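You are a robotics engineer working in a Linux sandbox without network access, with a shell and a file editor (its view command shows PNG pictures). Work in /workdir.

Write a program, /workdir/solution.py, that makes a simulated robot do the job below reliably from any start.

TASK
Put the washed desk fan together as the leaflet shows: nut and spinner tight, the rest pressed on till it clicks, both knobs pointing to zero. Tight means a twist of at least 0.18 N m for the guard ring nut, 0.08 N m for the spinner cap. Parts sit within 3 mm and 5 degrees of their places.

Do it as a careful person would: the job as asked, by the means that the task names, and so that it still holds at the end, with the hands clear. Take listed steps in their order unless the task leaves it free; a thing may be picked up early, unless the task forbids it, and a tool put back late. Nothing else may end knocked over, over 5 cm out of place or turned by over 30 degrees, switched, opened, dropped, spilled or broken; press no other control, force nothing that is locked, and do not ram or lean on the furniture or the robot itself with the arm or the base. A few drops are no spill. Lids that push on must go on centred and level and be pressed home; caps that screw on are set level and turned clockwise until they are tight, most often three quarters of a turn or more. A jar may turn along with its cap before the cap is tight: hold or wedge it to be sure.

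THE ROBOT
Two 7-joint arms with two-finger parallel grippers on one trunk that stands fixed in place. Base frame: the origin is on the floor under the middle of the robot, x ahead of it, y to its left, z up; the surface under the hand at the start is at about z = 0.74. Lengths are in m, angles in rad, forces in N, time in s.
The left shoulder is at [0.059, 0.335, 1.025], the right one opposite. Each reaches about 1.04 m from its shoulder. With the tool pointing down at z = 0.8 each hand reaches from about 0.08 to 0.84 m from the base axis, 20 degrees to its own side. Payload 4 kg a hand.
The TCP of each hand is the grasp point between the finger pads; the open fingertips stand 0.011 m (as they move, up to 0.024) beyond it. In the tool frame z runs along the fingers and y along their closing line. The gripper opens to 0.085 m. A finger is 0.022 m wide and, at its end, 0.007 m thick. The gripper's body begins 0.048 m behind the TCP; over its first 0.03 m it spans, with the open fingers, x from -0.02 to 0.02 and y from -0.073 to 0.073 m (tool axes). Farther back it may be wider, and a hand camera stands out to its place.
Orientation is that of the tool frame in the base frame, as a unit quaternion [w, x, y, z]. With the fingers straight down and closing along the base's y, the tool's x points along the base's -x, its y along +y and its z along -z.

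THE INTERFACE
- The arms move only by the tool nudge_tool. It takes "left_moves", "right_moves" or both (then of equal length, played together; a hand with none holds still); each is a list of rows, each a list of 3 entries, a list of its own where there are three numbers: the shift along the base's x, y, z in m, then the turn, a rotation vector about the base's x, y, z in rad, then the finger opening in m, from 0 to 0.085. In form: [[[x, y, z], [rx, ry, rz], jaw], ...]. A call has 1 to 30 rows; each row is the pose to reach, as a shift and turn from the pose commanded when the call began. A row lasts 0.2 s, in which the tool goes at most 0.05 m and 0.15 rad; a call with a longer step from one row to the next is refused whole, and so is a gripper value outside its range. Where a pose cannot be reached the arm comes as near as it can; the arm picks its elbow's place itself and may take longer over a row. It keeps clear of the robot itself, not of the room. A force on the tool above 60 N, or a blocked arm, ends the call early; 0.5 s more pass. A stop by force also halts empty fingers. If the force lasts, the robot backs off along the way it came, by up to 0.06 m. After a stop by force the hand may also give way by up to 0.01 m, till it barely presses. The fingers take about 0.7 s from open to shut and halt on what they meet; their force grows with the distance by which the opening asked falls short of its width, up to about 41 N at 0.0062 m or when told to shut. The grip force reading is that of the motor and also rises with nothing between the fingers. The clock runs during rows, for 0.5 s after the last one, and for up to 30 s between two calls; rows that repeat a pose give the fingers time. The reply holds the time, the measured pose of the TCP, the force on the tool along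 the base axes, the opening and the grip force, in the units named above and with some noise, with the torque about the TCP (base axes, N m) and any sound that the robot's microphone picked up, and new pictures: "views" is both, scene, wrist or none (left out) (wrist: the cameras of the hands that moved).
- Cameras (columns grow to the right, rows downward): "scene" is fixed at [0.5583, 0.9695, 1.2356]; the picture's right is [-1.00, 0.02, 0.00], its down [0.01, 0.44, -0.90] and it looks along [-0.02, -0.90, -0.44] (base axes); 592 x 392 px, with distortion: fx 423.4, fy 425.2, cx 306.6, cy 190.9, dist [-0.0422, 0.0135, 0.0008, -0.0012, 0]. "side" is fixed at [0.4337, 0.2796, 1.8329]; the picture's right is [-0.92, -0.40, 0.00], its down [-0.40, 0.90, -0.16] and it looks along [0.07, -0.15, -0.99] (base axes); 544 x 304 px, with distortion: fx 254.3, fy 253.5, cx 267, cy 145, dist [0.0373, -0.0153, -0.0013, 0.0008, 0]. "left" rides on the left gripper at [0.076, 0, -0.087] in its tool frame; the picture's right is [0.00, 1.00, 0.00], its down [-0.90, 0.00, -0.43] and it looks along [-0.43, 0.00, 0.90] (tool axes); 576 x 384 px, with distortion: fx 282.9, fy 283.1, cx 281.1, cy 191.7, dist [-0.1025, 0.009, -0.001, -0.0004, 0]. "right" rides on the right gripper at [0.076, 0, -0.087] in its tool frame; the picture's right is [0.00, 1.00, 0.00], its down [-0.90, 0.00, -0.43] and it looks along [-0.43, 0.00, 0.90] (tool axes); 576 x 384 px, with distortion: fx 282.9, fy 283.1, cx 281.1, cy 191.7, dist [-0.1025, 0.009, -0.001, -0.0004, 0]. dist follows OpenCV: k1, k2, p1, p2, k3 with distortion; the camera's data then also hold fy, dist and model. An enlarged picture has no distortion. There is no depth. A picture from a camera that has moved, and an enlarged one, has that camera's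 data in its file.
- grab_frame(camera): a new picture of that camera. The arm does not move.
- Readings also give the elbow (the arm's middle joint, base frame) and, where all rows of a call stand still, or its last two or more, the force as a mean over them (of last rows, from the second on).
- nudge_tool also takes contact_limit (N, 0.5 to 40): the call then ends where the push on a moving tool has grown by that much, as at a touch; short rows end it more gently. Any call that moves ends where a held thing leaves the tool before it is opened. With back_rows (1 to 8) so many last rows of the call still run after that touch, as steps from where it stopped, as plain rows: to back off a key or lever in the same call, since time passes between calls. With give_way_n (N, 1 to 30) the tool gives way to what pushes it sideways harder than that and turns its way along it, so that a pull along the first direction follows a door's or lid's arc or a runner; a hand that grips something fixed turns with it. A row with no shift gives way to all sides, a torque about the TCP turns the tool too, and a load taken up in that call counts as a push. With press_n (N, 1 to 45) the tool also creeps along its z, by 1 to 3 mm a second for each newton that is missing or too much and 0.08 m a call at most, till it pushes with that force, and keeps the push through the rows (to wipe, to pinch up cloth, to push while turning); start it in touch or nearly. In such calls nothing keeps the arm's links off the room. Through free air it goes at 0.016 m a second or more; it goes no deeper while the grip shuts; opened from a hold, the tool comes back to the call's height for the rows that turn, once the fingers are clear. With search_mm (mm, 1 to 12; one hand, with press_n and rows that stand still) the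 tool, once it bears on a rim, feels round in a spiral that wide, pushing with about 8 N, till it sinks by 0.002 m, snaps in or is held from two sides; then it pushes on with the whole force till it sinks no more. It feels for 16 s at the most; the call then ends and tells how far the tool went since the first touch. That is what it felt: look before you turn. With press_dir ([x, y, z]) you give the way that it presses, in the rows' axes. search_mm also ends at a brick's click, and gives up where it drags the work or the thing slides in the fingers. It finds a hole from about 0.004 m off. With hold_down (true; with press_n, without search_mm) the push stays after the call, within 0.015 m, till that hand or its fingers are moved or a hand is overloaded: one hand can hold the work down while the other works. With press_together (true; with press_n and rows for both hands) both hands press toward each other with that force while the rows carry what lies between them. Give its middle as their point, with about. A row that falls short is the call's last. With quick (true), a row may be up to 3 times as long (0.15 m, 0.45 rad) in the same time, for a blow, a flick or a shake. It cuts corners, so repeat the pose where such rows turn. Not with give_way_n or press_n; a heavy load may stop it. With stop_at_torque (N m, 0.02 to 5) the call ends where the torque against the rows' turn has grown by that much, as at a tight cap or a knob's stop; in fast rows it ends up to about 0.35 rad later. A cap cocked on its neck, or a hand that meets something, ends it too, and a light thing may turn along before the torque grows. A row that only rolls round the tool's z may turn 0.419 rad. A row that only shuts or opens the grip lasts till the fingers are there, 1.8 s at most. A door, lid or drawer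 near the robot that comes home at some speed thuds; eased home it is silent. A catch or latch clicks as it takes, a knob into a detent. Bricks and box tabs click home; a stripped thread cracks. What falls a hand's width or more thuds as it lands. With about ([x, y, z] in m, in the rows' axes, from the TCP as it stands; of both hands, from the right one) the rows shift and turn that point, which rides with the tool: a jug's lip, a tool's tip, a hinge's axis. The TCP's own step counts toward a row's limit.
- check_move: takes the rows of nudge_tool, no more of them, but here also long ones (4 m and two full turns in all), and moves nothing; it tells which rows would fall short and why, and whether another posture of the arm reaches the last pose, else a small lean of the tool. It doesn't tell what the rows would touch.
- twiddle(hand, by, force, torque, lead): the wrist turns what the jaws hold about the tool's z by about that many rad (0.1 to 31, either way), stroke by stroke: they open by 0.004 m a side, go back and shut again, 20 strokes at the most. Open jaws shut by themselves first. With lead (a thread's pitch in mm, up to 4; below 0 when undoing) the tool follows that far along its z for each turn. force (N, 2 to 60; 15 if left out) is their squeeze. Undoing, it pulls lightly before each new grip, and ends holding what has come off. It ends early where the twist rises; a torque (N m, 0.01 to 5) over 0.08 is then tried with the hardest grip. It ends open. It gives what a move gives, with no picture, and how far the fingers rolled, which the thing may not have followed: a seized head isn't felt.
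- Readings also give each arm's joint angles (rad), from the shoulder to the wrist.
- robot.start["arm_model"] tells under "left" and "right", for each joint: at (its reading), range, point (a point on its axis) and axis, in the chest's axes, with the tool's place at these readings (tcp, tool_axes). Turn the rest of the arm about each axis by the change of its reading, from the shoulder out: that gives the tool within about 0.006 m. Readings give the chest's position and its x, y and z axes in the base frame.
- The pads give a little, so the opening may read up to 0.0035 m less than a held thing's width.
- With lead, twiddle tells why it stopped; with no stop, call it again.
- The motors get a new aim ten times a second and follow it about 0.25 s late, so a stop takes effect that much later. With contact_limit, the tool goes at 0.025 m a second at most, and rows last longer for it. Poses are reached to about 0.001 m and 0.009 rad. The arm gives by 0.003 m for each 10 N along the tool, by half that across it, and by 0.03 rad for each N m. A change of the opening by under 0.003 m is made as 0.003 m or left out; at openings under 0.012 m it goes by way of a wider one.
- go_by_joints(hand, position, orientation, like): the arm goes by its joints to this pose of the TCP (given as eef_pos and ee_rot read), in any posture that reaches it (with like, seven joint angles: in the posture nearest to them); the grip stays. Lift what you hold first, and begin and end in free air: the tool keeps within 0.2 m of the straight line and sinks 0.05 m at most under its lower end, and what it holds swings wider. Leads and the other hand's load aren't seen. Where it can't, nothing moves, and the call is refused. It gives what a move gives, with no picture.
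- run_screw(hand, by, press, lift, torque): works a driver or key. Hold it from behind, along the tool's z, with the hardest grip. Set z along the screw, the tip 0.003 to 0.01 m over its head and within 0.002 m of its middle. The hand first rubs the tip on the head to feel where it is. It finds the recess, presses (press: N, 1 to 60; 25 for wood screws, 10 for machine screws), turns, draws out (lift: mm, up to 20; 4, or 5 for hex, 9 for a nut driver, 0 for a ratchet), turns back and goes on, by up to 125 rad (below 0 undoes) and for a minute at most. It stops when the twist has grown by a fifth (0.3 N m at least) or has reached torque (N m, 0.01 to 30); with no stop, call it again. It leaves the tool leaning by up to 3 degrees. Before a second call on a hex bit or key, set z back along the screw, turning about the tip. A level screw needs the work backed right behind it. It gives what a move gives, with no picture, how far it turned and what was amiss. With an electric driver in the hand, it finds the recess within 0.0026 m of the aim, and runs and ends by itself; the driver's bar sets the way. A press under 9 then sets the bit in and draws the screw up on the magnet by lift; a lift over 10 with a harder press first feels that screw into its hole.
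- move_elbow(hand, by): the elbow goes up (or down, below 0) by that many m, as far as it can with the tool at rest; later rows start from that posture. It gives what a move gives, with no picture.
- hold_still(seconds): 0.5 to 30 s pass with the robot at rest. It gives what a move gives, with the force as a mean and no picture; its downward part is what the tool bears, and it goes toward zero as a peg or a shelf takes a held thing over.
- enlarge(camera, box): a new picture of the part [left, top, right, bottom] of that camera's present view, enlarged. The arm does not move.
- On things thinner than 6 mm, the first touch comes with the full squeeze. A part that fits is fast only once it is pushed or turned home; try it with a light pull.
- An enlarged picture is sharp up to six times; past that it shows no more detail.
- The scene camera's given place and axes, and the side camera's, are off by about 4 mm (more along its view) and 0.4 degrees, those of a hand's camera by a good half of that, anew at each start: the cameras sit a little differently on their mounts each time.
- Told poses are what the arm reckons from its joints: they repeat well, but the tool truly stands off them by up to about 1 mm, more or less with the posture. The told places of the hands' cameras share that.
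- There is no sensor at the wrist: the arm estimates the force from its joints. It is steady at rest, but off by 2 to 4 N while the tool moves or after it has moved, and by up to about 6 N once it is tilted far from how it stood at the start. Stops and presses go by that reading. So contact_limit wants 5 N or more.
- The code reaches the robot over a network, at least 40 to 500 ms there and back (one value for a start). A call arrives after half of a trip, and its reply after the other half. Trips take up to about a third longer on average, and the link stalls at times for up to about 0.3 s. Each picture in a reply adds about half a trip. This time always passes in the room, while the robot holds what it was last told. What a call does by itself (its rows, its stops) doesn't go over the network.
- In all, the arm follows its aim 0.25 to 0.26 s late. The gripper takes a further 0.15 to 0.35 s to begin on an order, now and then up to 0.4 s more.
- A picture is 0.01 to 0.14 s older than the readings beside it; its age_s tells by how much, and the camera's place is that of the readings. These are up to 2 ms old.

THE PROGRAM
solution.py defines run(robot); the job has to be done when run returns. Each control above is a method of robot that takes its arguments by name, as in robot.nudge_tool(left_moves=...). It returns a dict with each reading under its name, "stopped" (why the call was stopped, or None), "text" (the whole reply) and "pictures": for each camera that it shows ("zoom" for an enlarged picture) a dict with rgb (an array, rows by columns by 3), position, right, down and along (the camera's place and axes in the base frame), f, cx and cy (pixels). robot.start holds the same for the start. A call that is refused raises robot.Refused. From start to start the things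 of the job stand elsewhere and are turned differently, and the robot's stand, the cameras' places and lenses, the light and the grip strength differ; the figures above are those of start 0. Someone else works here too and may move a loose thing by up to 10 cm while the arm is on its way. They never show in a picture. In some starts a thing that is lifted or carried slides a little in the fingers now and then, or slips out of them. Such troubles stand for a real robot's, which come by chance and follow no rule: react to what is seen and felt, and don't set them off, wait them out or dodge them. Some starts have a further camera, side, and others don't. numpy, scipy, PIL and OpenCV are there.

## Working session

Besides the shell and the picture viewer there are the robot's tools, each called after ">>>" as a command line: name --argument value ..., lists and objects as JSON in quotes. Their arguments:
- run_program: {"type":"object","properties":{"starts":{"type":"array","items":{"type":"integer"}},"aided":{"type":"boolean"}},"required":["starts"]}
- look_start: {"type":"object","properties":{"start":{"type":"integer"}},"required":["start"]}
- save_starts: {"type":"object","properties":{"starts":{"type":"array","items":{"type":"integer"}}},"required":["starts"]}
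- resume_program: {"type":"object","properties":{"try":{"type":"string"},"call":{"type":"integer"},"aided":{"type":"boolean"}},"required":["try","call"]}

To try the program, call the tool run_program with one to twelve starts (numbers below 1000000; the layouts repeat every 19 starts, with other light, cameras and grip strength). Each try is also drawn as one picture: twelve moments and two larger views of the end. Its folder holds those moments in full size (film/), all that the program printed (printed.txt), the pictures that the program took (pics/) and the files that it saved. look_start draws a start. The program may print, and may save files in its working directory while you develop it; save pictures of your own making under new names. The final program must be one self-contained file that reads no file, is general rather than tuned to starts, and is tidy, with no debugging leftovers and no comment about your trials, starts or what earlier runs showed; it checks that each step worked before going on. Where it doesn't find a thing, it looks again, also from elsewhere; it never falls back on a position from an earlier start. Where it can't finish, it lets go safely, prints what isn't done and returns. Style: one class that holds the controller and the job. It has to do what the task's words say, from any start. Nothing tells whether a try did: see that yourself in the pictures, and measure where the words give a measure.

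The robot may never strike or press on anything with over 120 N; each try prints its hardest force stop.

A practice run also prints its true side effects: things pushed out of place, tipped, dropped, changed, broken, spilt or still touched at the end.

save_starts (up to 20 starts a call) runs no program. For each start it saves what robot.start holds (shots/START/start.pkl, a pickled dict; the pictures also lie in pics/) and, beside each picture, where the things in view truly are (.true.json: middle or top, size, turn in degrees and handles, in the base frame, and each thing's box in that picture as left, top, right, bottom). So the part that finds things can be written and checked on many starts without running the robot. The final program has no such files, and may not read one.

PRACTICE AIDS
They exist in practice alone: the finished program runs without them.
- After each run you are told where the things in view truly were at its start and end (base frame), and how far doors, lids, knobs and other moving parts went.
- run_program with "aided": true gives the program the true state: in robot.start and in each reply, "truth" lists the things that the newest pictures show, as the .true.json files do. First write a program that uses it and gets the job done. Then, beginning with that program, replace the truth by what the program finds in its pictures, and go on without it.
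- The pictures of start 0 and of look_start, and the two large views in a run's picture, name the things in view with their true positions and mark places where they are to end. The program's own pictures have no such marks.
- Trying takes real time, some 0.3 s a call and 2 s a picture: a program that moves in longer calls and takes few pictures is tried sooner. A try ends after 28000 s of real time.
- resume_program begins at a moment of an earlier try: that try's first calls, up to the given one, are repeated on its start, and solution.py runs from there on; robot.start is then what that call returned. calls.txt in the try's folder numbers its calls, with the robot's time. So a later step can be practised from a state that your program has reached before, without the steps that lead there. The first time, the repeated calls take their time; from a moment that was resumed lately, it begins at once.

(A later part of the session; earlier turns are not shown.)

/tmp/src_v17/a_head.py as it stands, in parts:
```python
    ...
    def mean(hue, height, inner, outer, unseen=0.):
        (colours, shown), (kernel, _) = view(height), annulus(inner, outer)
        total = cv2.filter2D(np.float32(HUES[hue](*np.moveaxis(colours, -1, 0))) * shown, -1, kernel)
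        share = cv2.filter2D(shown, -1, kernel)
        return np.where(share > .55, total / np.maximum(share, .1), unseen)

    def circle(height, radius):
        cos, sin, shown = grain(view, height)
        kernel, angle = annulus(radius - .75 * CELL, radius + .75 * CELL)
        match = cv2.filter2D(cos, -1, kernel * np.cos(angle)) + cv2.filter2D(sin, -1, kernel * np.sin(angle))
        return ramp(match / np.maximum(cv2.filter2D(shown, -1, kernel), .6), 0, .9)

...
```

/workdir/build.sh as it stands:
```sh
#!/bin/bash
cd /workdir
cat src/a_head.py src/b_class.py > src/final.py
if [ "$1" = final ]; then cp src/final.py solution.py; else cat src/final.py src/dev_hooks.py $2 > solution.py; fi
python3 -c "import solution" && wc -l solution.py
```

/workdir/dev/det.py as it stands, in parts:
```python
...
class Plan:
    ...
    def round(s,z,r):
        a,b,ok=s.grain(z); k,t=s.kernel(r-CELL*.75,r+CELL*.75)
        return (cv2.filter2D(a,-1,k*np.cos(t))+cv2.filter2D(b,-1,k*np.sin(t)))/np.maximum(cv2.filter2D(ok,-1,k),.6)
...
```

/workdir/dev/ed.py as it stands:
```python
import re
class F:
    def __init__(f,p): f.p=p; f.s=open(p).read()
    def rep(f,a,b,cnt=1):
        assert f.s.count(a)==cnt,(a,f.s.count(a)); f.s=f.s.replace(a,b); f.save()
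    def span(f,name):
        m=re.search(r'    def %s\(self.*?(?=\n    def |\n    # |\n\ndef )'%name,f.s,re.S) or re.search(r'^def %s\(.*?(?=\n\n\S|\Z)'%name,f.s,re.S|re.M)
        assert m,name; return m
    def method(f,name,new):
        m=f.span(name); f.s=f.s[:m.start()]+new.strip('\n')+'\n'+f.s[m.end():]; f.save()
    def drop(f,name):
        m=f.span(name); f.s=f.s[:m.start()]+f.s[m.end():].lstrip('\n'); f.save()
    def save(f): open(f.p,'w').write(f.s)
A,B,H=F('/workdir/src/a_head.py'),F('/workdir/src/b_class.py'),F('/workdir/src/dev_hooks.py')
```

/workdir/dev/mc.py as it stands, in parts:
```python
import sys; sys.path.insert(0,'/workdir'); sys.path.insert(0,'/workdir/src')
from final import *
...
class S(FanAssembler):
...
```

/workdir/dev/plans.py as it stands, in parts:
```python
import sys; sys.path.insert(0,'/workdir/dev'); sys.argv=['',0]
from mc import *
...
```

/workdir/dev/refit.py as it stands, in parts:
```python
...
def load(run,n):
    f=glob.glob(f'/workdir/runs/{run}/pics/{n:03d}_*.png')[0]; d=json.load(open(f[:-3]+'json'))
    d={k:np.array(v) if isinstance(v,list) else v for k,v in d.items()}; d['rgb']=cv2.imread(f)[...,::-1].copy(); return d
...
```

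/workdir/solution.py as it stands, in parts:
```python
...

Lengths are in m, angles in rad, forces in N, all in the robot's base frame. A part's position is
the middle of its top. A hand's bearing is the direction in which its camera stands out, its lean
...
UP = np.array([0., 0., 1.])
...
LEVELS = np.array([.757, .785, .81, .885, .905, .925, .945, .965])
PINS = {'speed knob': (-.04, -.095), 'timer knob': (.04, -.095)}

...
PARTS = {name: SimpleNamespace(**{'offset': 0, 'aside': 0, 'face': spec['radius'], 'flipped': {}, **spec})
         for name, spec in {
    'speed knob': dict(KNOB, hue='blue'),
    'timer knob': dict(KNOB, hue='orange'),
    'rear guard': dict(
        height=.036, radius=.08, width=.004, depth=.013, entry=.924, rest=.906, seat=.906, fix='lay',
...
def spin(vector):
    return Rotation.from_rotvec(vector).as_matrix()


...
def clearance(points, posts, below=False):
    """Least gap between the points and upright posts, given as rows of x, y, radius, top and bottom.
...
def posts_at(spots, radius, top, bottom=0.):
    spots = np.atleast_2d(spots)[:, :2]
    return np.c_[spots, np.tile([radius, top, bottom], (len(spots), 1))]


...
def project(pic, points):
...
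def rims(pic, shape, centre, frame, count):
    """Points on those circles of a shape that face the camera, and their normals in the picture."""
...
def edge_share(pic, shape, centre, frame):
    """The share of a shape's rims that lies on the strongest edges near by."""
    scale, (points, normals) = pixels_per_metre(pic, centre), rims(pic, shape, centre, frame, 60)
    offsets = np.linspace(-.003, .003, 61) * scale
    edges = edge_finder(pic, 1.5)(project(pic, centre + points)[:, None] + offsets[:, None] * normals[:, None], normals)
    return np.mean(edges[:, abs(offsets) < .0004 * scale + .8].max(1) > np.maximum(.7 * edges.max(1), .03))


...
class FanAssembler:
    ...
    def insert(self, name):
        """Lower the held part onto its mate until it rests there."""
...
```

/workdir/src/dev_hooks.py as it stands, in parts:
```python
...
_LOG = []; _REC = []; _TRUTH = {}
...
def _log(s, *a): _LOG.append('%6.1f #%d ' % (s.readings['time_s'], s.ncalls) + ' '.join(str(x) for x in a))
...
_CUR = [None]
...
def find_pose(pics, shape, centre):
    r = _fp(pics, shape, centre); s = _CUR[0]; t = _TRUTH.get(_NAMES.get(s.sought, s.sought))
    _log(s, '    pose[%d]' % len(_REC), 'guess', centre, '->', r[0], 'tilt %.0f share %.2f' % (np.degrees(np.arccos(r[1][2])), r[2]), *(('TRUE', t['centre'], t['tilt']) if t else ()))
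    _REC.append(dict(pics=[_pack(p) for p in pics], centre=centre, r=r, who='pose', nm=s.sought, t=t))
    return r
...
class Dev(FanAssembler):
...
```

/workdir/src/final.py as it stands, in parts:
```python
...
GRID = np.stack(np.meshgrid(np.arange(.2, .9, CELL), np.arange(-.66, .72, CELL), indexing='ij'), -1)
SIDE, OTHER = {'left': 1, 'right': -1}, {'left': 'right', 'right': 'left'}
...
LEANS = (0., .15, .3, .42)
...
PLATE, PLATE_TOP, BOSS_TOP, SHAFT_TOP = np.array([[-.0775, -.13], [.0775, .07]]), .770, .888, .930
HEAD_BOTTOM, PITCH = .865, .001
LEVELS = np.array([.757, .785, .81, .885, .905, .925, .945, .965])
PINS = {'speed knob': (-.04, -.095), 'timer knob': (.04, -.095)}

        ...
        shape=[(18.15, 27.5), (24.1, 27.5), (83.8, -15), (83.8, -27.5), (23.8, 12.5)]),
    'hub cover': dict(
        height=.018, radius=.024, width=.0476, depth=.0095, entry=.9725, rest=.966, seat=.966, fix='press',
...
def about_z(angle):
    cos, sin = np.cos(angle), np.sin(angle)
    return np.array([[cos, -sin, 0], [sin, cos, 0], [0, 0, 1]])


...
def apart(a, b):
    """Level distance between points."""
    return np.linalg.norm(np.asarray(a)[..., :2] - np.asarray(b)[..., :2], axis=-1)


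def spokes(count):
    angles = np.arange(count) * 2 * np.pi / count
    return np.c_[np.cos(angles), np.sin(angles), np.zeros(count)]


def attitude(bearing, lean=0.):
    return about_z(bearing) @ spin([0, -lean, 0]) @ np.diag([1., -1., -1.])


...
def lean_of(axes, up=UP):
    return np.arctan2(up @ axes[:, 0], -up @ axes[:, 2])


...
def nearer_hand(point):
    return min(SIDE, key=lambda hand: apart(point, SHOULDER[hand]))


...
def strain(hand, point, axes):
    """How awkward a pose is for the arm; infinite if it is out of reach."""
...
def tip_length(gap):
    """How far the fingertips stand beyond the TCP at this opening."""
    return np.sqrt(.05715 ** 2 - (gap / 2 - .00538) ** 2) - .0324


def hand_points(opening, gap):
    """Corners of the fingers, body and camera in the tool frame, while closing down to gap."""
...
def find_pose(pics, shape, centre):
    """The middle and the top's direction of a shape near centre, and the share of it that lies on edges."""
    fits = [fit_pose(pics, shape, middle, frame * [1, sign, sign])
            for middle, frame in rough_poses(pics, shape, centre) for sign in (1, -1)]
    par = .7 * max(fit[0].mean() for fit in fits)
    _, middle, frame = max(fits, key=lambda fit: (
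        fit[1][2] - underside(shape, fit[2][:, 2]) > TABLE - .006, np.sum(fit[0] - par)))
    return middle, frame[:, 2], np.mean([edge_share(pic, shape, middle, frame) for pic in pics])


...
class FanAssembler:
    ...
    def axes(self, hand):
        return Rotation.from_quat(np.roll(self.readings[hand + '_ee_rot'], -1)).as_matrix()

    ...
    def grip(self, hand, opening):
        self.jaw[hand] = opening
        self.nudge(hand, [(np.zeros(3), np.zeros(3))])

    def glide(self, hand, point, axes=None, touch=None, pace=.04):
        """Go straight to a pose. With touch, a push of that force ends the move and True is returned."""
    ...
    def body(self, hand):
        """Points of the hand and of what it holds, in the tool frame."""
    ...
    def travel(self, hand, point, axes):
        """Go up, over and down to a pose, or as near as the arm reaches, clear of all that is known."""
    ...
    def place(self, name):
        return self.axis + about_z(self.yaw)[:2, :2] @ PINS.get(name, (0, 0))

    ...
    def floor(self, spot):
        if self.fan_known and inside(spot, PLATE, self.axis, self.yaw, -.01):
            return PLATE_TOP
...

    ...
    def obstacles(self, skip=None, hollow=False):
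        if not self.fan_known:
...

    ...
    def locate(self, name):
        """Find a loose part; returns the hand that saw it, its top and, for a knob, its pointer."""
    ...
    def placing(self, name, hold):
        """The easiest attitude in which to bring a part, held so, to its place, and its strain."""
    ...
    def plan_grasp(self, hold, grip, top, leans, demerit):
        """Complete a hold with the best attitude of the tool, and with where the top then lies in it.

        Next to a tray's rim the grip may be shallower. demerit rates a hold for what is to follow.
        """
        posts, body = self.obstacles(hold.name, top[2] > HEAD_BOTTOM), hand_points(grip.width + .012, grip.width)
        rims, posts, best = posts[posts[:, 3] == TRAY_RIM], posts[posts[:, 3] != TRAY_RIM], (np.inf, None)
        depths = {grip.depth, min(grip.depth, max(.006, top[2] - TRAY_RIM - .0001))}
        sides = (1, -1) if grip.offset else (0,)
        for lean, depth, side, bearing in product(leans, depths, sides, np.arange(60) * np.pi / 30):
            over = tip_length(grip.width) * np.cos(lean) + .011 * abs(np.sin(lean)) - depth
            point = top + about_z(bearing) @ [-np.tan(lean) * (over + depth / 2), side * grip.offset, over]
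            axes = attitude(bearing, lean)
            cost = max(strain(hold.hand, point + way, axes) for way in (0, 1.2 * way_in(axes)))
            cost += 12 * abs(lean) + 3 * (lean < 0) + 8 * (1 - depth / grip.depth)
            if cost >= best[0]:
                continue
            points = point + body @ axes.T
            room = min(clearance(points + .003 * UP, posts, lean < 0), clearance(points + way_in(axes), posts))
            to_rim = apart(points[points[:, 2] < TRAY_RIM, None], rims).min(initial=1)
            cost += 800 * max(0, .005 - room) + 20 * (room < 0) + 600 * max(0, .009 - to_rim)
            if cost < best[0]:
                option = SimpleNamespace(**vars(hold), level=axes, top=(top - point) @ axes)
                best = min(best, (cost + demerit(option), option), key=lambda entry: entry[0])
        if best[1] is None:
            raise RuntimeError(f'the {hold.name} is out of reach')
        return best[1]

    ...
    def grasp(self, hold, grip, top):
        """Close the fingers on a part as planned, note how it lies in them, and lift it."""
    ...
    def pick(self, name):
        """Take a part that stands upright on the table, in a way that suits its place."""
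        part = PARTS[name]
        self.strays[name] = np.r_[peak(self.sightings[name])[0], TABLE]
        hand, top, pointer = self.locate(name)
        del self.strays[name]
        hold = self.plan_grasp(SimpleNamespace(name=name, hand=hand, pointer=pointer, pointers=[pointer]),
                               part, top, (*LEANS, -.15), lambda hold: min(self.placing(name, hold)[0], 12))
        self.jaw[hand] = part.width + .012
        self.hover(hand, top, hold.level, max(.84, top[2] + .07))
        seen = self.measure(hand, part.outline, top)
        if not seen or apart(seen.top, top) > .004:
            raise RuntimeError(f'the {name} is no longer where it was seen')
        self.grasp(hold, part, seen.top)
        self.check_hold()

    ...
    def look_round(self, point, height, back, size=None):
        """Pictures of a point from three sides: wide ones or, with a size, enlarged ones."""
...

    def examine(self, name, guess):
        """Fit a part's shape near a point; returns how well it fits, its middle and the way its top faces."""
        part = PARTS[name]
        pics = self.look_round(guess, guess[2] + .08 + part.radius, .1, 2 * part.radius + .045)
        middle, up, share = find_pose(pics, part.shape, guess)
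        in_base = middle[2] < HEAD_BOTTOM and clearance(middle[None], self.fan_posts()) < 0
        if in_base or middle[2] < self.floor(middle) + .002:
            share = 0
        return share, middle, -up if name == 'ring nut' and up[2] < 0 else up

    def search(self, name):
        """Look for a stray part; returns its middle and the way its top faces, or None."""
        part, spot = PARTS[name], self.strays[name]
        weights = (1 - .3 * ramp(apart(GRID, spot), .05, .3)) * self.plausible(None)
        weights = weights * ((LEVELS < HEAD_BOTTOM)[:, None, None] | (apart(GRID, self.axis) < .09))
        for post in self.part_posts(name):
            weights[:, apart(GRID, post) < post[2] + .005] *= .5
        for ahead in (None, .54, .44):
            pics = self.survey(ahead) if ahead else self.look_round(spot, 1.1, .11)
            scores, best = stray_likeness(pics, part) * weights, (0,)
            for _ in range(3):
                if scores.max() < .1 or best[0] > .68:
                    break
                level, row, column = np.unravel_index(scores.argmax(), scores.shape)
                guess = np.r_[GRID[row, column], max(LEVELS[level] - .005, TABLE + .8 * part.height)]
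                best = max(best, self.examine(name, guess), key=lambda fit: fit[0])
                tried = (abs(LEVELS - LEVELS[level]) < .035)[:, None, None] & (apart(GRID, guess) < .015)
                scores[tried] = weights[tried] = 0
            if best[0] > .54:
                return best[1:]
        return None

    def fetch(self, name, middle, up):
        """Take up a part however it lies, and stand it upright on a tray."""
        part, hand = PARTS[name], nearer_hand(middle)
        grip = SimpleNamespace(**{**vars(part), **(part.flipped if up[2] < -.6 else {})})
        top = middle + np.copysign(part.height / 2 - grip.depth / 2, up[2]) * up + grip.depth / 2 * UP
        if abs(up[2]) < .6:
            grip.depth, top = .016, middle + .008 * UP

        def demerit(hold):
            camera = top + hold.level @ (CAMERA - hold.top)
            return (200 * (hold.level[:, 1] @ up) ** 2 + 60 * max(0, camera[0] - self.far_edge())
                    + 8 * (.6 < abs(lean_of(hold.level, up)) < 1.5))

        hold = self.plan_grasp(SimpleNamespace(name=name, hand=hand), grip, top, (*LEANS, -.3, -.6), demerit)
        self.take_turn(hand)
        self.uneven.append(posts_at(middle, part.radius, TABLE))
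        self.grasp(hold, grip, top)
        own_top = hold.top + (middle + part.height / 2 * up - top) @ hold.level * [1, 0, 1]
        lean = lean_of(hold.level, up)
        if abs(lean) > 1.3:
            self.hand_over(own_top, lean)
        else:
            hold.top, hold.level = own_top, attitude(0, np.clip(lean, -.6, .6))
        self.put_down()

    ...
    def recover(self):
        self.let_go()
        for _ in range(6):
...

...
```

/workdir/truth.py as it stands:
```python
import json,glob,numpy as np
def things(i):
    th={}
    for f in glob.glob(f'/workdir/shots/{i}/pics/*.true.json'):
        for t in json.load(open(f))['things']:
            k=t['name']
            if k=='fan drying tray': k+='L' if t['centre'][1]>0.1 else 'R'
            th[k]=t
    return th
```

View /tmp/motor.png

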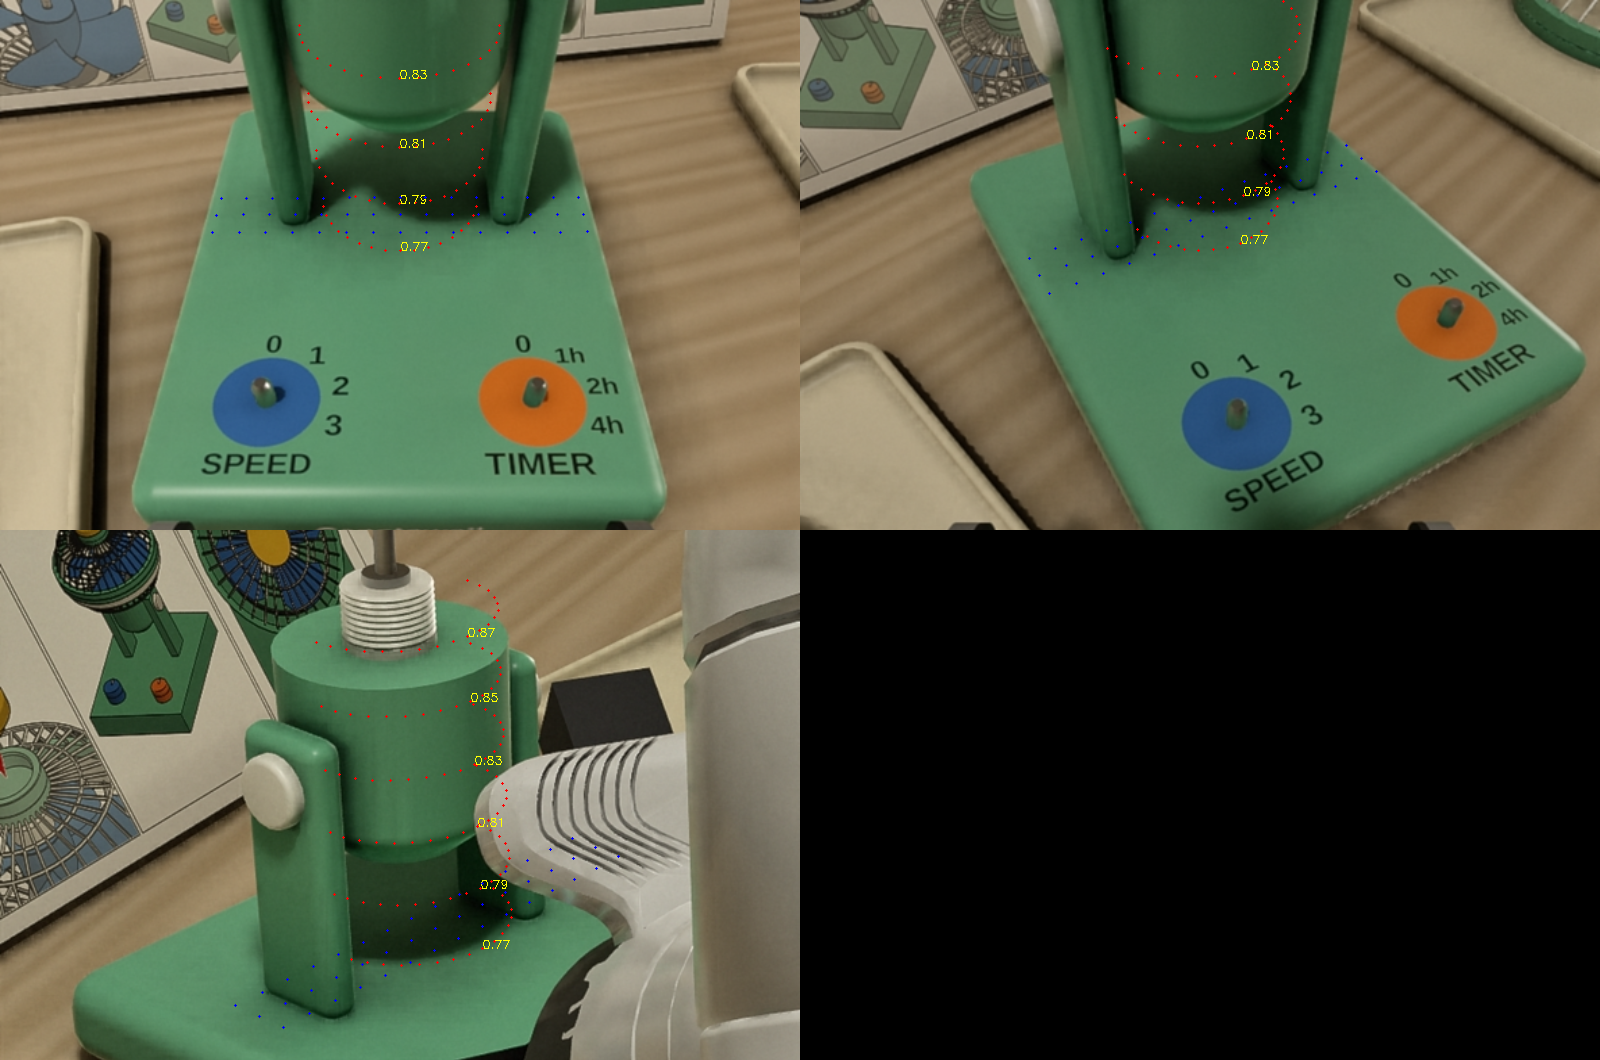

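```bash
cd /workdir && cat dev/mc.py | head -50; cat > /tmp/pv.py <<'EOF'
import sys,pickle; sys.path.insert(0,'/workdir')
from solution import *
np.set_printoptions(precision=3,suppress=True)
R=pickle.load(open('runs/035_start91/rec.pkl','rb'))
st=[r for r in R if r['who']=='stray'][0]; axis=st['axis']
motor=posts_at(axis,.034,.87,.81)
ims=[]
for i in (25,26,34,35,41,46,47,51,70,39):
    r=R[i]; pics=[dict(p,rgb=cv2.imdecode(p['rgb'],1)) for p in r['pics']]
    m,up,sh=r['r']; ax=np.cross(UP,up); fr=spin(ax/np.linalg.norm(ax)*np.arccos(up[2]))
    print(i,m,'%.2f'%sh,[round(edge_share(p,PARTS['speed knob'].shape,m,fr),2) for p in pics],[round(clearance(np.linspace(m,p['position'],30),motor,True),3) for p in pics])
    if i in (26,47,25):
        row=[]
        for p in pics:
            im=np.ascontiguousarray(p['rgb'][...,::-1]); pts,_=rims(p,PARTS['speed knob'].shape,m,fr,30)
            for q in project(p,m+pts): cv2.circle(im,(int(q[0]),int(q[1])),1,(0,0,255),-1)
            row.append(cv2.resize(im,(420,280)))
        ims.append(np.hstack(row))
cv2.imwrite('/tmp/pv.png',np.vstack(ims))
EOF
python3 /tmp/pv.py
```

```text
import sys; sys.path.insert(0,'/workdir'); sys.path.insert(0,'/workdir/src')
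from final import *
from truth import things
from multiprocessing import Pool
N={'rear guard': 'rear fan guard', 'ring nut': 'guard ring nut', 'rotor': 'fan rotor', 'spinner': 'spinner cap', 'front guard': 'front fan guard'}
class R: start={'left_eef_pos':[.4,.45,1],'right_eef_pos':[.4,-.45,1]}; Refused=Exception
class Stop(Exception): pass
class S(FanAssembler):
    def take_turn(s,h): s.axis=sys._getframe(1).f_locals['goal']; raise Stop
def one(seed):
    rng=np.random.default_rng(seed); L=seed%18; T=things(L)
    if 'fan drying trayL' not in T or any(N.get(n,n) not in T for n in PARTS): return []
    d=np.array([rng.uniform(.46,.68)-T['fan drying trayL']['centre'][0], rng.uniform(-.03,.03)])
    s=S(R()); s.yaw=rng.uniform(-np.pi,np.pi) if seed%2 else rng.choice([-1,1])*np.pi/2+rng.normal(0,.2)
    s.axis=np.array(T['desk fan base']['centre'][:2])+d+[rng.uniform(-.02,.02),0]+about_z(s.yaw)[:2,:2]@[0,.03]; s.fan_known=True
    s.trays=[(np.array(T['fan drying tray'+k]['centre'][:2])+d,np.radians(T['fan drying tray'+k]['yaw']+90)) for k in 'LR']
    P={n:np.array(T[N.get(n,n)]['centre'][:2])+d for n in PARTS}
    for n in PARTS: s.expect(n,P[n])
    e=rectangle(PLATE,s.axis,s.yaw)
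    if clearance(np.c_[e,np.full(len(e),.6)],s.table_posts())<0 or any(inside(p,PLATE,s.axis,s.yaw) for p in P.values()): return []
    a0=s.axis.copy()
    try: s.shift_base()
    except Stop: pass
    out=['ok']
    tag='seed %d L%d axis %s moved %.2f yaw %d'%(seed,L,np.round(s.axis,2),apart(a0,s.axis),np.degrees(s.yaw))
    if apart(a0,s.axis)>.12: out.append(tag+' FARMOVE')
    for name,part in PARTS.items():
        top=np.r_[P[name],s.floor(P[name])+part.height]; hand=nearer_hand(top); p=rng.uniform(-np.pi,np.pi)
        try:
            h=s.plan_grasp(SimpleNamespace(name=name,hand=hand,pointer=p),part,top,(*LEANS,-.15),lambda hold:min(s.placing(name,hold)[0],12))
            pts=top-h.level@h.top+hand_points(part.width+.012,part.width)@h.level.T
            posts=s.obstacles(name); room=clearance(pts+.003*UP,posts[posts[:,3]!=TRAY_RIM],True)
            if s.placing(name,h)[0]==np.inf: out.append(tag+' NOPLACE '+name)
            if room<0: out.append(tag+' TIGHT %s %.4f r %.3f'%(name,room,apart(top,s.axis)))
        except RuntimeError as e: out.append(tag+' NOGRASP %s %s'%(name,np.round(top,2)))
        s.placed.append(name); s.sightings[name][:]=0
        if part.fix!='lay':
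            hand,axes=s.over(name); t=np.r_[s.place(name),part.seat]
            if strain(hand,t+.035*UP,axes)==np.inf: out.append(tag+' NOOVER '+name)
            if name in PINS:
                c=clearance(t+.01*UP+hand_points(part.width+.012,part.width)@axes.T,s.fan_posts(name))
                if c<.012: out.append(tag+' OVERTIGHT %s %.3f'%(name,c))
        s.done.append(name)
    return out
if __name__=='__main__':
    with Pool(2) as p: r=sum(p.map(one,range(int(sys.argv[1]))),[])
    print(r.count('ok'),'layouts'); print('\n'.join(x for x in r if x!='ok'))
25 [0.682 0.132 0.77 ] 0.47 [np.float64(0.51), np.float64(0.49), np.float64(0.47)] [np.float64(0.021), np.float64(0.07), np.float64(0.07)]
26 [0.643 0.075 0.779] 0.57 [np.float64(0.97), np.float64(0.61), np.float64(0.17)] [np.float64(0.011), np.float64(0.002), np.float64(-0.018)]
34 [0.662 0.082 0.769] 0.37 [np.float64(0.52), np.float64(0.41), np.float64(0.24)] [np.float64(0.022), np.float64(0.019), np.float64(-0.023)]
35 [0.643 0.075 0.779] 0.62 [np.float64(0.24), np.float64(0.64), np.float64(1.0)] [np.float64(-0.016), np.float64(0.003), np.float64(0.01)]
41 [0.643 0.075 0.779] 0.51 [np.float64(0.99), np.float64(0.52), np.float64(0.22)] [np.float64(0.01), np.float64(0.002), np.float64(-0.014)]
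46 [0.643 0.074 0.778] 0.40 [np.float64(0.27), np.float64(0.49), np.float64(0.53)] [np.float64(-0.021), np.float64(0.003), np.float64(0.01)]
47 [ 0.605 -0.028  0.889] 0.58 [np.float64(0.61), np.float64(0.78), np.float64(0.38)] [np.float64(0.041), np.float64(0.038), np.float64(0.042)]
51 [ 0.606 -0.029  0.89 ] 0.55 [np.float64(0.6), np.float64(0.74), np.float64(0.36)] [np.float64(0.042), np.float64(0.038), np.float64(0.043)]
70 [0.642 0.075 0.779] 0.61 [np.float64(1.0), np.float64(0.65), np.float64(0.23)] [np.float64(0.01), np.float64(0.003), np.float64(-0.014)]
39 [0.675 0.154 0.82 ] 0.41 [np.float64(0.58), np.float64(0.3), np.float64(0.36)] [np.float64(0.042), np.float64(0.086), np.float64(0.086)]
```

View /tmp/pv.png

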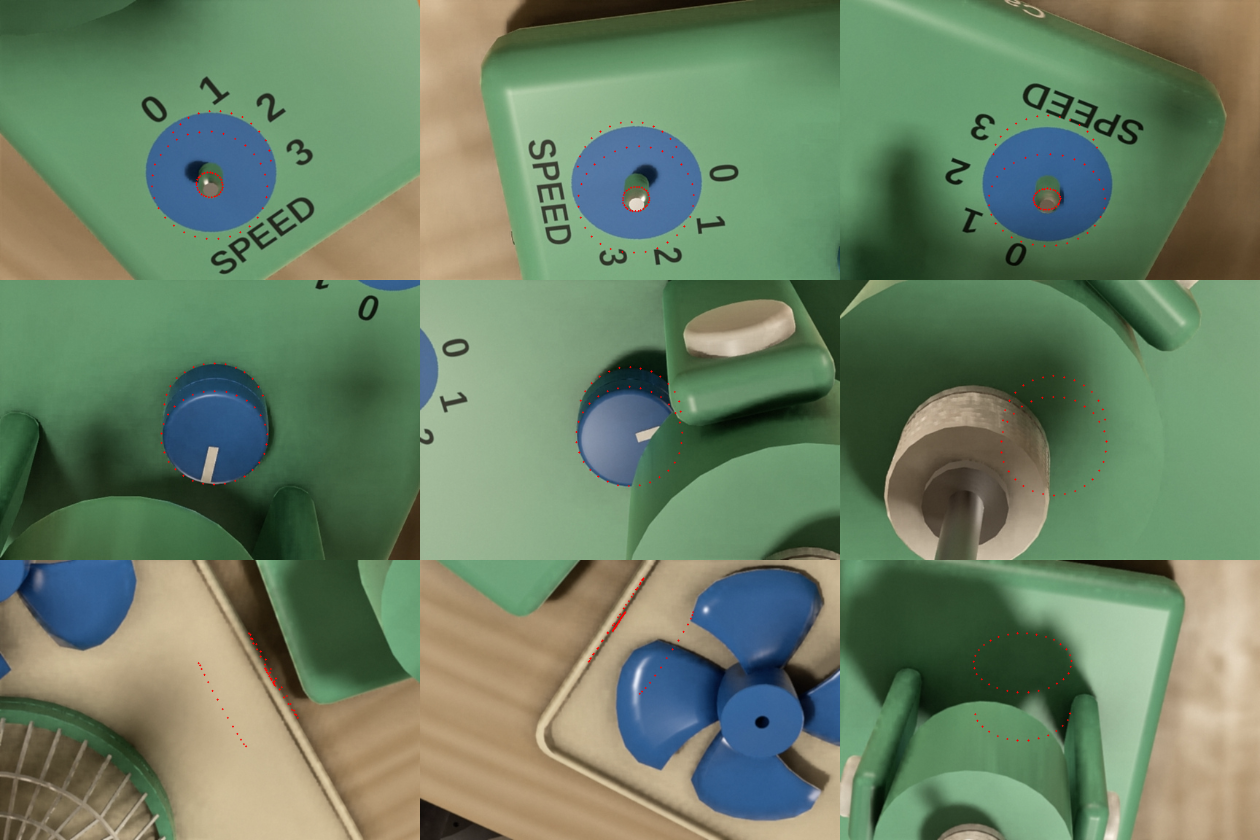

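```bash
cd /workdir && cp src/a_head.py dev/a_head_v2.py && cp src/b_class.py dev/b_class_v2.py && cat > /tmp/e.py <<'EOF'
import sys; sys.path.insert(0,'/workdir/dev')
from ed import *
A.rep("HEAD_BOTTOM, PITCH = .865, .001","MOTOR_BOTTOM, HEAD_BOTTOM, PITCH = .812, .865, .001")
A.method('way_in','''
def slanted(axes):
    """Whether the hand leans so that it has to come in along its fingers."""
    return not -.1 < lean_of(axes) < .5


def way_in(axes):
    """From where the hand comes to a grasp."""
    return -.14 * axes[:, 2] if slanted(axes) else .05 * UP
''')
A.rep('''"""The middle and the top's direction of a shape near centre, and the share of it that lies on edges."""''',
      '''"""The middle and the top's direction of a shape near centre, and its share on edges in each picture."""''')
A.rep("np.mean([edge_share(pic, shape, middle, frame) for pic in pics])","[edge_share(pic, shape, middle, frame) for pic in pics]")
B.method('fan_posts','''
    def motor_posts(self):
        """The motor, its shaft and the two arms of its yoke."""
        yoke = self.axis + np.outer([-.043, .043], about_z(self.yaw)[:2, 0])
        return np.vstack([posts_at(self.axis, .034, .87, MOTOR_BOTTOM),
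                          posts_at(self.axis, .014, SHAFT_TOP, MOTOR_BOTTOM), posts_at(yoke, .015, .87)])

    def fan_posts(self, skip=None, hollow=False):
        """The fan as it stands; its rear guard is solid, or hollow for work inside it."""
        posts = [self.motor_posts()]
        for name in set(self.placed) - {skip}:
            part = PARTS[name]
            if name == 'rear guard' and hollow:
                posts += [posts_at(self.axis, part.radius, part.rest - part.height, HEAD_BOTTOM),
                          posts_at(self.axis + spokes(72)[:, :2] * part.offset, .004, part.rest, HEAD_BOTTOM)]
            else:
                posts.append(posts_at(self.place(name), part.radius, part.rest, 0 if name in PINS else HEAD_BOTTOM))
        return np.vstack(posts)
''')
EOF
python3 /tmp/e.py && sed -n '/^def hand_points/,/^def clearance/p' src/a_head.py && cat src/a_head.py src/b_class.py > src/final.py && cat > dev/cover.py <<'EOF'
import sys; sys.path.insert(0,'/workdir/dev'); sys.argv=['',0]
from mc import *
ALL=(0,.15,.3,.42,-.3,-.6,-.85,.6,.8,1.,1.2)
def trial(seed):
    rng=np.random.default_rng(seed); s=S(R()); s.fan_known=True
    s.yaw=rng.uniform(-np.pi,np.pi) if seed%4==0 else rng.choice([-1,1])*np.pi/2+rng.normal(0,.2)
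    s.axis=np.array([rng.uniform(.53,.64),rng.uniform(-.04,.14)])
    name=['speed knob','timer knob','ring nut','spinner','hub cover'][seed%5]; part=PARTS[name]
    s.placed=list(PARTS)[:list(PARTS).index(name)]
    while True:
        l=rng.uniform(PLATE[0]+.008,PLATE[1]-.008)
        dy=np.hypot(max(abs(abs(l[0])-.039)-.005,0),max(abs(l[1])-.015,0))
        if dy>part.radius and all(apart(l,p)>part.radius+(.014 if n in s.placed else .003) for n,p in PINS.items()): break
    top=np.r_[s.axis+about_z(s.yaw)[:2,:2]@l,PLATE_TOP+part.height]
    posts=s.obstacles(name); body=hand_points(part.width+.012,part.width); res=np.full((2,len(ALL)),-1.)
    for hi,hand in enumerate((nearer_hand(top),OTHER[nearer_hand(top)])):
      for li,lean in enumerate(ALL):
        for bearing in np.arange(60)*np.pi/30:
            depth=part.depth
            over = tip_length(part.width) * np.cos(lean) + .011 * abs(np.sin(lean)) - depth
            point = top + about_z(bearing) @ [-np.tan(lean) * (over + depth / 2), 0, over]; axes=attitude(bearing,lean)
            if max(strain(hand, point + way, axes) for way in (0, 1.2 * way_in(axes)))==np.inf: continue
            pts=point+body@axes.T
            if pts[:,2].min()<.748: continue
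            room=min(clearance(pts+.003*UP,posts,slanted(axes)),clearance(pts+way_in(axes),posts))
            res[hi,li]=max(res[hi,li],room)
    return seed%5,l,res
if __name__=='__main__':
    with Pool(2) as p: r=p.map(trial,range(500))
    K=np.array([x[0] for x in r]); M=np.array([x[2] for x in r])
    for tag,ls in (('now',ALL[:6]),('-.85',ALL[:7]),('+.8',(*ALL[:6],.8)),('+1',(*ALL[:6],1.)),('-.85 +1',(*ALL[:7],1.)),('-.85 .8 1.2',(*ALL[:7],.8,1.2)),('all',ALL)):
        i=[ALL.index(x) for x in ls]
        print('%-12s'%tag,'near',[int(100*np.mean(M[K==k][:,0][:,i].max(1)>0)) for k in range(5)],'both',[int(100*np.mean(M[K==k][:,:,i].max((1,2))>0)) for k in range(5)])
EOF
time python3 dev/cover.py
```

```text
def hand_points(opening, gap):
    """Corners of the fingers, body and camera in the tool frame, while closing down to gap."""
    points = [(x, side * y, tip_length(gap) - height)
              for side, x, height in product((-1, 1), (-.011, 0, .011), (0, .006, .012, .025, .05))
              for y in (gap / 2, opening / 2 + .003, opening / 2 + .008 + .45 * height)]
    points += [(x, side * min(.073, opening / 2 + .04), -.048) for x in (-.02, .02) for side in (-1, 1)]
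    points += [*product((.055, .1), (-.03, 0, .03), [-.07]), *product([-.062], (-.02, 0, .02), [-.095])]
    return np.vstack([points] + [spokes(12) * .043 - back * UP for back in (.078, .105, .135, .17)])


def slanted(axes):
    """Whether the hand leans so that it has to come in along its fingers."""
    return not -.1 < lean_of(axes) < .5


def way_in(axes):
    """From where the hand comes to a grasp."""
    return -.14 * axes[:, 2] if slanted(axes) else .05 * UP


def clearance(points, posts, below=False):
now          near [82, 77, 40, 40, 20] both [87, 81, 47, 48, 21]
-.85         near [83, 78, 66, 59, 57] both [88, 83, 77, 71, 64]
+.8          near [84, 79, 49, 47, 20] both [88, 82, 56, 56, 21]
+1           near [85, 81, 70, 61, 34] both [89, 83, 79, 69, 42]
-.85 +1      near [85, 81, 70, 63, 59] both [89, 83, 79, 71, 65]
-.85 .8 1.2  near [91, 82, 80, 73, 63] both [96, 87, 90, 83, 69]
all          near [91, 82, 80, 73, 63] both [96, 87, 90, 83, 69]
real	2m43.914s
user	5m21.049s
sys	0m0.123s
```

```bash
cd /workdir && cat > /tmp/e.py <<'EOF'
import sys; sys.path.insert(0,'/workdir/dev')
from ed import *
A.rep('''def slanted(axes):''','''def stand_off(width, depth, lean):
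    """How far the TCP stands behind and over a part's top when the pads' ends reach to depth, centred on it."""
    tip, cos, sin = tip_length(width), np.cos(lean), abs(np.sin(lean))
    breadth = min(.022, depth / 2 / max(sin, .01)) / cos
    behind = tip * sin - .011 * cos + (breadth - depth * sin / cos) / 2
    return np.copysign(behind, lean), tip * cos + .011 * sin - depth


def slanted(axes):''')
B.rep('''            over = tip_length(grip.width) * np.cos(lean) + .011 * abs(np.sin(lean)) - depth
            point = top + about_z(bearing) @ [-np.tan(lean) * (over + depth / 2), side * grip.offset, over]
            axes = attitude(bearing, lean)
''','''            behind, over = stand_off(grip.width, depth, lean)
            point, axes = top + about_z(bearing) @ [-behind, side * grip.offset, over], attitude(bearing, lean)
''')
B.rep('''            room = min(clearance(points + .003 * UP, posts, lean < 0), clearance(points + way_in(axes), posts))
''','''            on_the_way = clearance(points + way_in(axes), posts)
            room = min(clearance(points + .003 * UP, posts, slanted(axes)), on_the_way)
''')
B.rep('''            if cost < best[0]:
                option''','''            if cost < best[0] and on_the_way > 0:
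                option''')
B.rep('''        del self.strays[name]
        hold = self.plan_grasp(SimpleNamespace(name=name, hand=hand, pointer=pointer, pointers=[pointer]),
                               part, top, (*LEANS, -.15), lambda hold: min(self.placing(name, hold)[0], 12))
''','''        hold = self.plan_grasp(SimpleNamespace(name=name, hand=hand, pointer=pointer, pointers=[pointer]),
                               part, top, (*LEANS, -.15), lambda hold: min(self.placing(name, hold)[0], 12))
        del self.strays[name]
''')
B.method('examine','''
    def examine(self, name, guess):
        """Fit a part's shape near a point; returns how well it fits, its middle and the way its top faces.

        Pictures in which the motor hides it do not count.
        """
        part = PARTS[name]
        pics = self.look_round(guess, guess[2] + .08 + part.radius, .1, 2 * part.radius + .045)
        middle, up, shares = find_pose(pics, part.shape, guess)
        if middle[2] < HEAD_BOTTOM:
            shares = [share for share, pic in zip(shares, pics)
                      if clearance(np.linspace(middle, pic['position']), self.motor_posts(), True) > 0]
        in_base = middle[2] < HEAD_BOTTOM and clearance(middle[None], self.fan_posts(), True) < 0
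        possible = shares and not in_base and middle[2] > self.floor(middle) + .002
        return np.mean(shares) if possible else 0, middle, -up if name == 'ring nut' and up[2] < 0 else up
''')
B.rep('''        weights = weights * ((LEVELS < HEAD_BOTTOM)[:, None, None] | (apart(GRID, self.axis) < .09))
''','''        on_head = apart(GRID, self.axis) < (.045 if name in PINS else .09)
        weights = weights * ((LEVELS < HEAD_BOTTOM)[:, None, None] | on_head)
''')
B.rep('''        hold = self.plan_grasp(SimpleNamespace(name=name, hand=hand), grip, top, (*LEANS, -.3, -.6), demerit)
''','''        leans = (*LEANS, -.3, -.6) + ((.75, -.85, 1.05) if PLATE_TOP < middle[2] < MOTOR_BOTTOM else ())
        hold = self.plan_grasp(SimpleNamespace(name=name, hand=hand), grip, top, leans, demerit)
''')
H.rep("(np.degrees(np.arccos(r[1][2])), r[2]), *(('TRUE'","(np.degrees(np.arccos(r[1][2])), np.mean(r[2])), np.round(r[2], 2), *(('TRUE'")
EOF
python3 /tmp/e.py && cat src/a_head.py src/b_class.py > src/final.py && python3 - <<'EOF'
import sys; sys.path.insert(0,'/workdir/src')
from final import *
for w,d in ((.0277,.013),(.0482,.0085),(.0277,.016),(.0458,.006)):
    print(w,d,[(l,round(1e3*(stand_off(w,d,l)[0]-np.tan(l)*(stand_off(w,d,l)[1]+d/2)),1).item(),round(1e3*stand_off(w,d,l)[0],1).item()) for l in (0,.15,-.15,.3,.42,-.6,1.05)])
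EOF
time python3 dev/mc.py 240 | cut -c1-150 | tail -30
```

```text
0.0277 0.013 [(0, 0.0, 0.0), (0.15, 0.0, 2.9), (-0.15, 0.0, -2.9), (0.3, -0.0, 6.1), (0.42, -3.3, 5.6), (-0.6, 6.4, -7.1), (1.05, -14.6, 11.6)]
0.0482 0.0085 [(0, 0.0, 0.0), (0.15, -0.0, 2.8), (-0.15, 0.0, -2.8), (0.3, -4.0, 2.1), (0.42, -6.3, 2.6), (-0.6, 8.8, -4.8), (1.05, -17.2, 10.8)]
0.0277 0.016 [(0, 0.0, 0.0), (0.15, 0.0, 2.6), (-0.15, -0.0, -2.6), (0.3, 0.0, 5.7), (0.42, -1.3, 7.0), (-0.6, 4.7, -7.7), (1.05, -12.8, 10.8)]
0.0458 0.006 [(0, 0.0, 0.0), (0.15, -1.0, 2.1), (-0.15, 1.0, -2.1), (0.3, -6.2, 0.4), (0.42, -8.0, 1.6), (-0.6, 10.1, -4.5), (1.05, -18.6, 11.9)]
208 layouts
seed 9 L9 axis [ 0.65 -0.07] moved 0.04 yaw 37 NOPLACE speed knob
seed 9 L9 axis [ 0.65 -0.07] moved 0.04 yaw 37 NOPLACE timer knob
seed 42 L6 axis [0.59 0.09] moved 0.13 yaw -79 FARMOVE
seed 51 L15 axis [0.63 0.05] moved 0.15 yaw -88 FARMOVE
seed 67 L13 axis [ 0.54 -0.02] moved 0.04 yaw 5 TIGHT ring nut -0.0025 r 0.115
seed 72 L0 axis [0.62 0.03] moved 0.15 yaw -109 FARMOVE
seed 82 L10 axis [0.59 0.08] moved 0.09 yaw 78 TIGHT ring nut -0.0004 r 0.120
seed 93 L3 axis [0.6  0.02] moved 0.13 yaw -14 FARMOVE
seed 96 L6 axis [0.59 0.11] moved 0.13 yaw -110 FARMOVE
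seed 99 L9 axis [ 0.53 -0.03] moved 0.10 yaw 4 TIGHT ring nut -0.0063 r 0.118
seed 106 L16 axis [0.64 0.09] moved 0.15 yaw -57 FARMOVE
seed 108 L0 axis [0.63 0.04] moved 0.13 yaw -103 FARMOVE
seed 110 L2 axis [0.62 0.05] moved 0.15 yaw -90 FARMOVE
seed 114 L6 axis [0.6  0.07] moved 0.13 yaw -79 FARMOVE
seed 117 L9 axis [ 0.65 -0.07] moved 0.02 yaw 37 NOPLACE speed knob
seed 117 L9 axis [ 0.65 -0.07] moved 0.02 yaw 37 NOPLACE timer knob
seed 117 L9 axis [ 0.65 -0.07] moved 0.02 yaw 37 NOPLACE ring nut
seed 124 L16 axis [0.56 0.12] moved 0.12 yaw 76 FARMOVE
seed 133 L7 axis [0.65 0.05] moved 0.12 yaw -50 FARMOVE
seed 174 L12 axis [0.62 0.06] moved 0.12 yaw -92 FARMOVE
seed 189 L9 axis [ 0.53 -0.05] moved 0.10 yaw -14 TIGHT ring nut -0.0076 r 0.108
seed 193 L13 axis [ 0.53 -0.01] moved 0.03 yaw 73 TIGHT ring nut -0.0031 r 0.121
seed 196 L16 axis [0.61 0.08] moved 0.14 yaw -98 FARMOVE
seed 201 L3 axis [0.59 0.04] moved 0.14 yaw -4 FARMOVE
seed 216 L0 axis [0.63 0.07] moved 0.16 yaw -78 FARMOVE
seed 234 L0 axis [0.62 0.06] moved 0.14 yaw -83 FARMOVE
real	1m19.798s
user	2m28.938s
sys	0m3.863s
```

```bash
cd /workdir && cat > /tmp/e.py <<'EOF'
import sys; sys.path.insert(0,'/workdir/dev')
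from ed import *
A.rep("return np.copysign(behind, lean), tip","return np.sign(lean) * behind, tip")
B.method('examine','''
    def examine(self, name, guess):
        """Fit a part's shape near a point; returns how well it fits, its middle and the way its top faces.

        A picture in which the motor hides it speaks neither for nor against the fit.
        """
        part = PARTS[name]
        pics = self.look_round(guess, guess[2] + .08 + part.radius, .1, 2 * part.radius + .045)
        middle, up, shares = find_pose(pics, part.shape, guess)
        low = middle[2] < HEAD_BOTTOM
        hidden = [low and clearance(np.linspace(middle, pic['position']), self.motor_posts(), True) < 0 for pic in pics]
        share = np.where(hidden, .5, shares).mean()
        if (low and clearance(middle[None], self.fan_posts(), True) < 0) or middle[2] < self.floor(middle) + .002:
            share = 0
        return share, middle, -up if name == 'ring nut' and up[2] < 0 else up
''')
EOF
python3 /tmp/e.py && cat > dev/x_under.py <<'EOF'

# ---- put parts on the plate under the overhangs (practice only) ----
def _rng(robot): return np.random.default_rng(int(abs(robot.start['pictures']['scene']['position'][0]) * 1e4) + int(robot.start['pictures']['scene']['rgb'].sum() % 1000))
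def _hide(s, rng, name):
    part = PARTS[name]; hand, top, _ = s.locate(name)
    for k in range(400):
        l = rng.uniform(PLATE[0] + .012, PLATE[1] - .012)
        dy = np.hypot(max(abs(abs(l[0]) - .039) - .005, 0), max(abs(l[1]) - .015, 0))
        if not (dy > part.radius + .003 and np.hypot(*l) < (.045 if name in PINS else .075)): continue
        goal = np.r_[s.axis + about_z(s.yaw)[:2, :2] @ l, PLATE_TOP + part.height]
        posts = s.obstacles(name); body = hand_points(part.width + .012, part.width); best = (0,)
        for lean, b in product((-.6, .75, -.85, 1.05), np.arange(20) * np.pi / 10):
            bh, ov = stand_off(part.width, part.depth, lean); p = goal + about_z(b) @ [-bh, 0, ov]; ax = attitude(b, lean)
            if max(strain(hand, p + w, ax) for w in (0, 1.2 * way_in(ax))) < 2.5:
                pts = p + body @ ax.T
                best = max(best, (min(clearance(pts + .004 * UP, posts, True), clearance(pts + way_in(ax), posts)), lean, ax), key=lambda x: x[0])
        if best[0] > .002: break
    else: return _log(s, 'INJECT none', name)
    _, lean, ax = best
    hold = s.plan_grasp(SimpleNamespace(name=name, hand=hand), part, top, (np.clip(lean, -.6, .8),), lambda h: 0)
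    s.grasp(hold, part, top)
    p = goal - ax @ hold.top
    s.travel(hand, p + way_in(ax), ax); s.glide(hand, p + .008 * UP, ax, touch=8)
    s.hold = None; s.grip(hand, part.width + .012); s.glide(hand, p + way_in(ax) + .008 * UP, ax, pace=.02)
    _log(s, 'INJECT under', name, l, 'lean', lean)
    s.strays[name] = np.r_[s.place(name), .95]
    raise RuntimeError('hid ' + name)
def run(robot):
    s = _CUR[0] = Dev(robot); rng = _rng(robot); seen = set(); t0 = _time.process_time(); fit0 = s.fit
    def fit(name):
        if name not in seen:
            seen.add(name)
            if name in HIDE: _hide(s, rng, name)
        return fit0(name)
    def attempt(step, *a):
        last = 0; n = 0
        for tries in range(30):
            try:
                if tries: s.recover()
                return step(*a)
            except (RuntimeError, robot.Refused) as e:
                print('Trouble:', str(e)[:90]); n = n + 1 if last == len(s.done) else 1; last = len(s.done)
                if n > 2: break
        raise RuntimeError('too much')
    s.fit, s.screw, s.attempt = fit, lambda name: None, attempt
    try: s.run()
    except BaseException: _LOG.append(_tb.format_exc()); print(_tb.format_exc()[-500:])
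    finally:
        _log(s, 'cpu %.0f' % (_time.process_time() - t0)); open('log.txt', 'w').write('\n'.join(_LOG) + '\n'); _pk.dump(_REC, open('rec.pkl', 'wb'))
HIDE = ('speed knob', 'timer knob', 'ring nut', 'spinner', 'hub cover')
EOF
./build.sh x dev/x_under.py
```

```text
1626 solution.py
```

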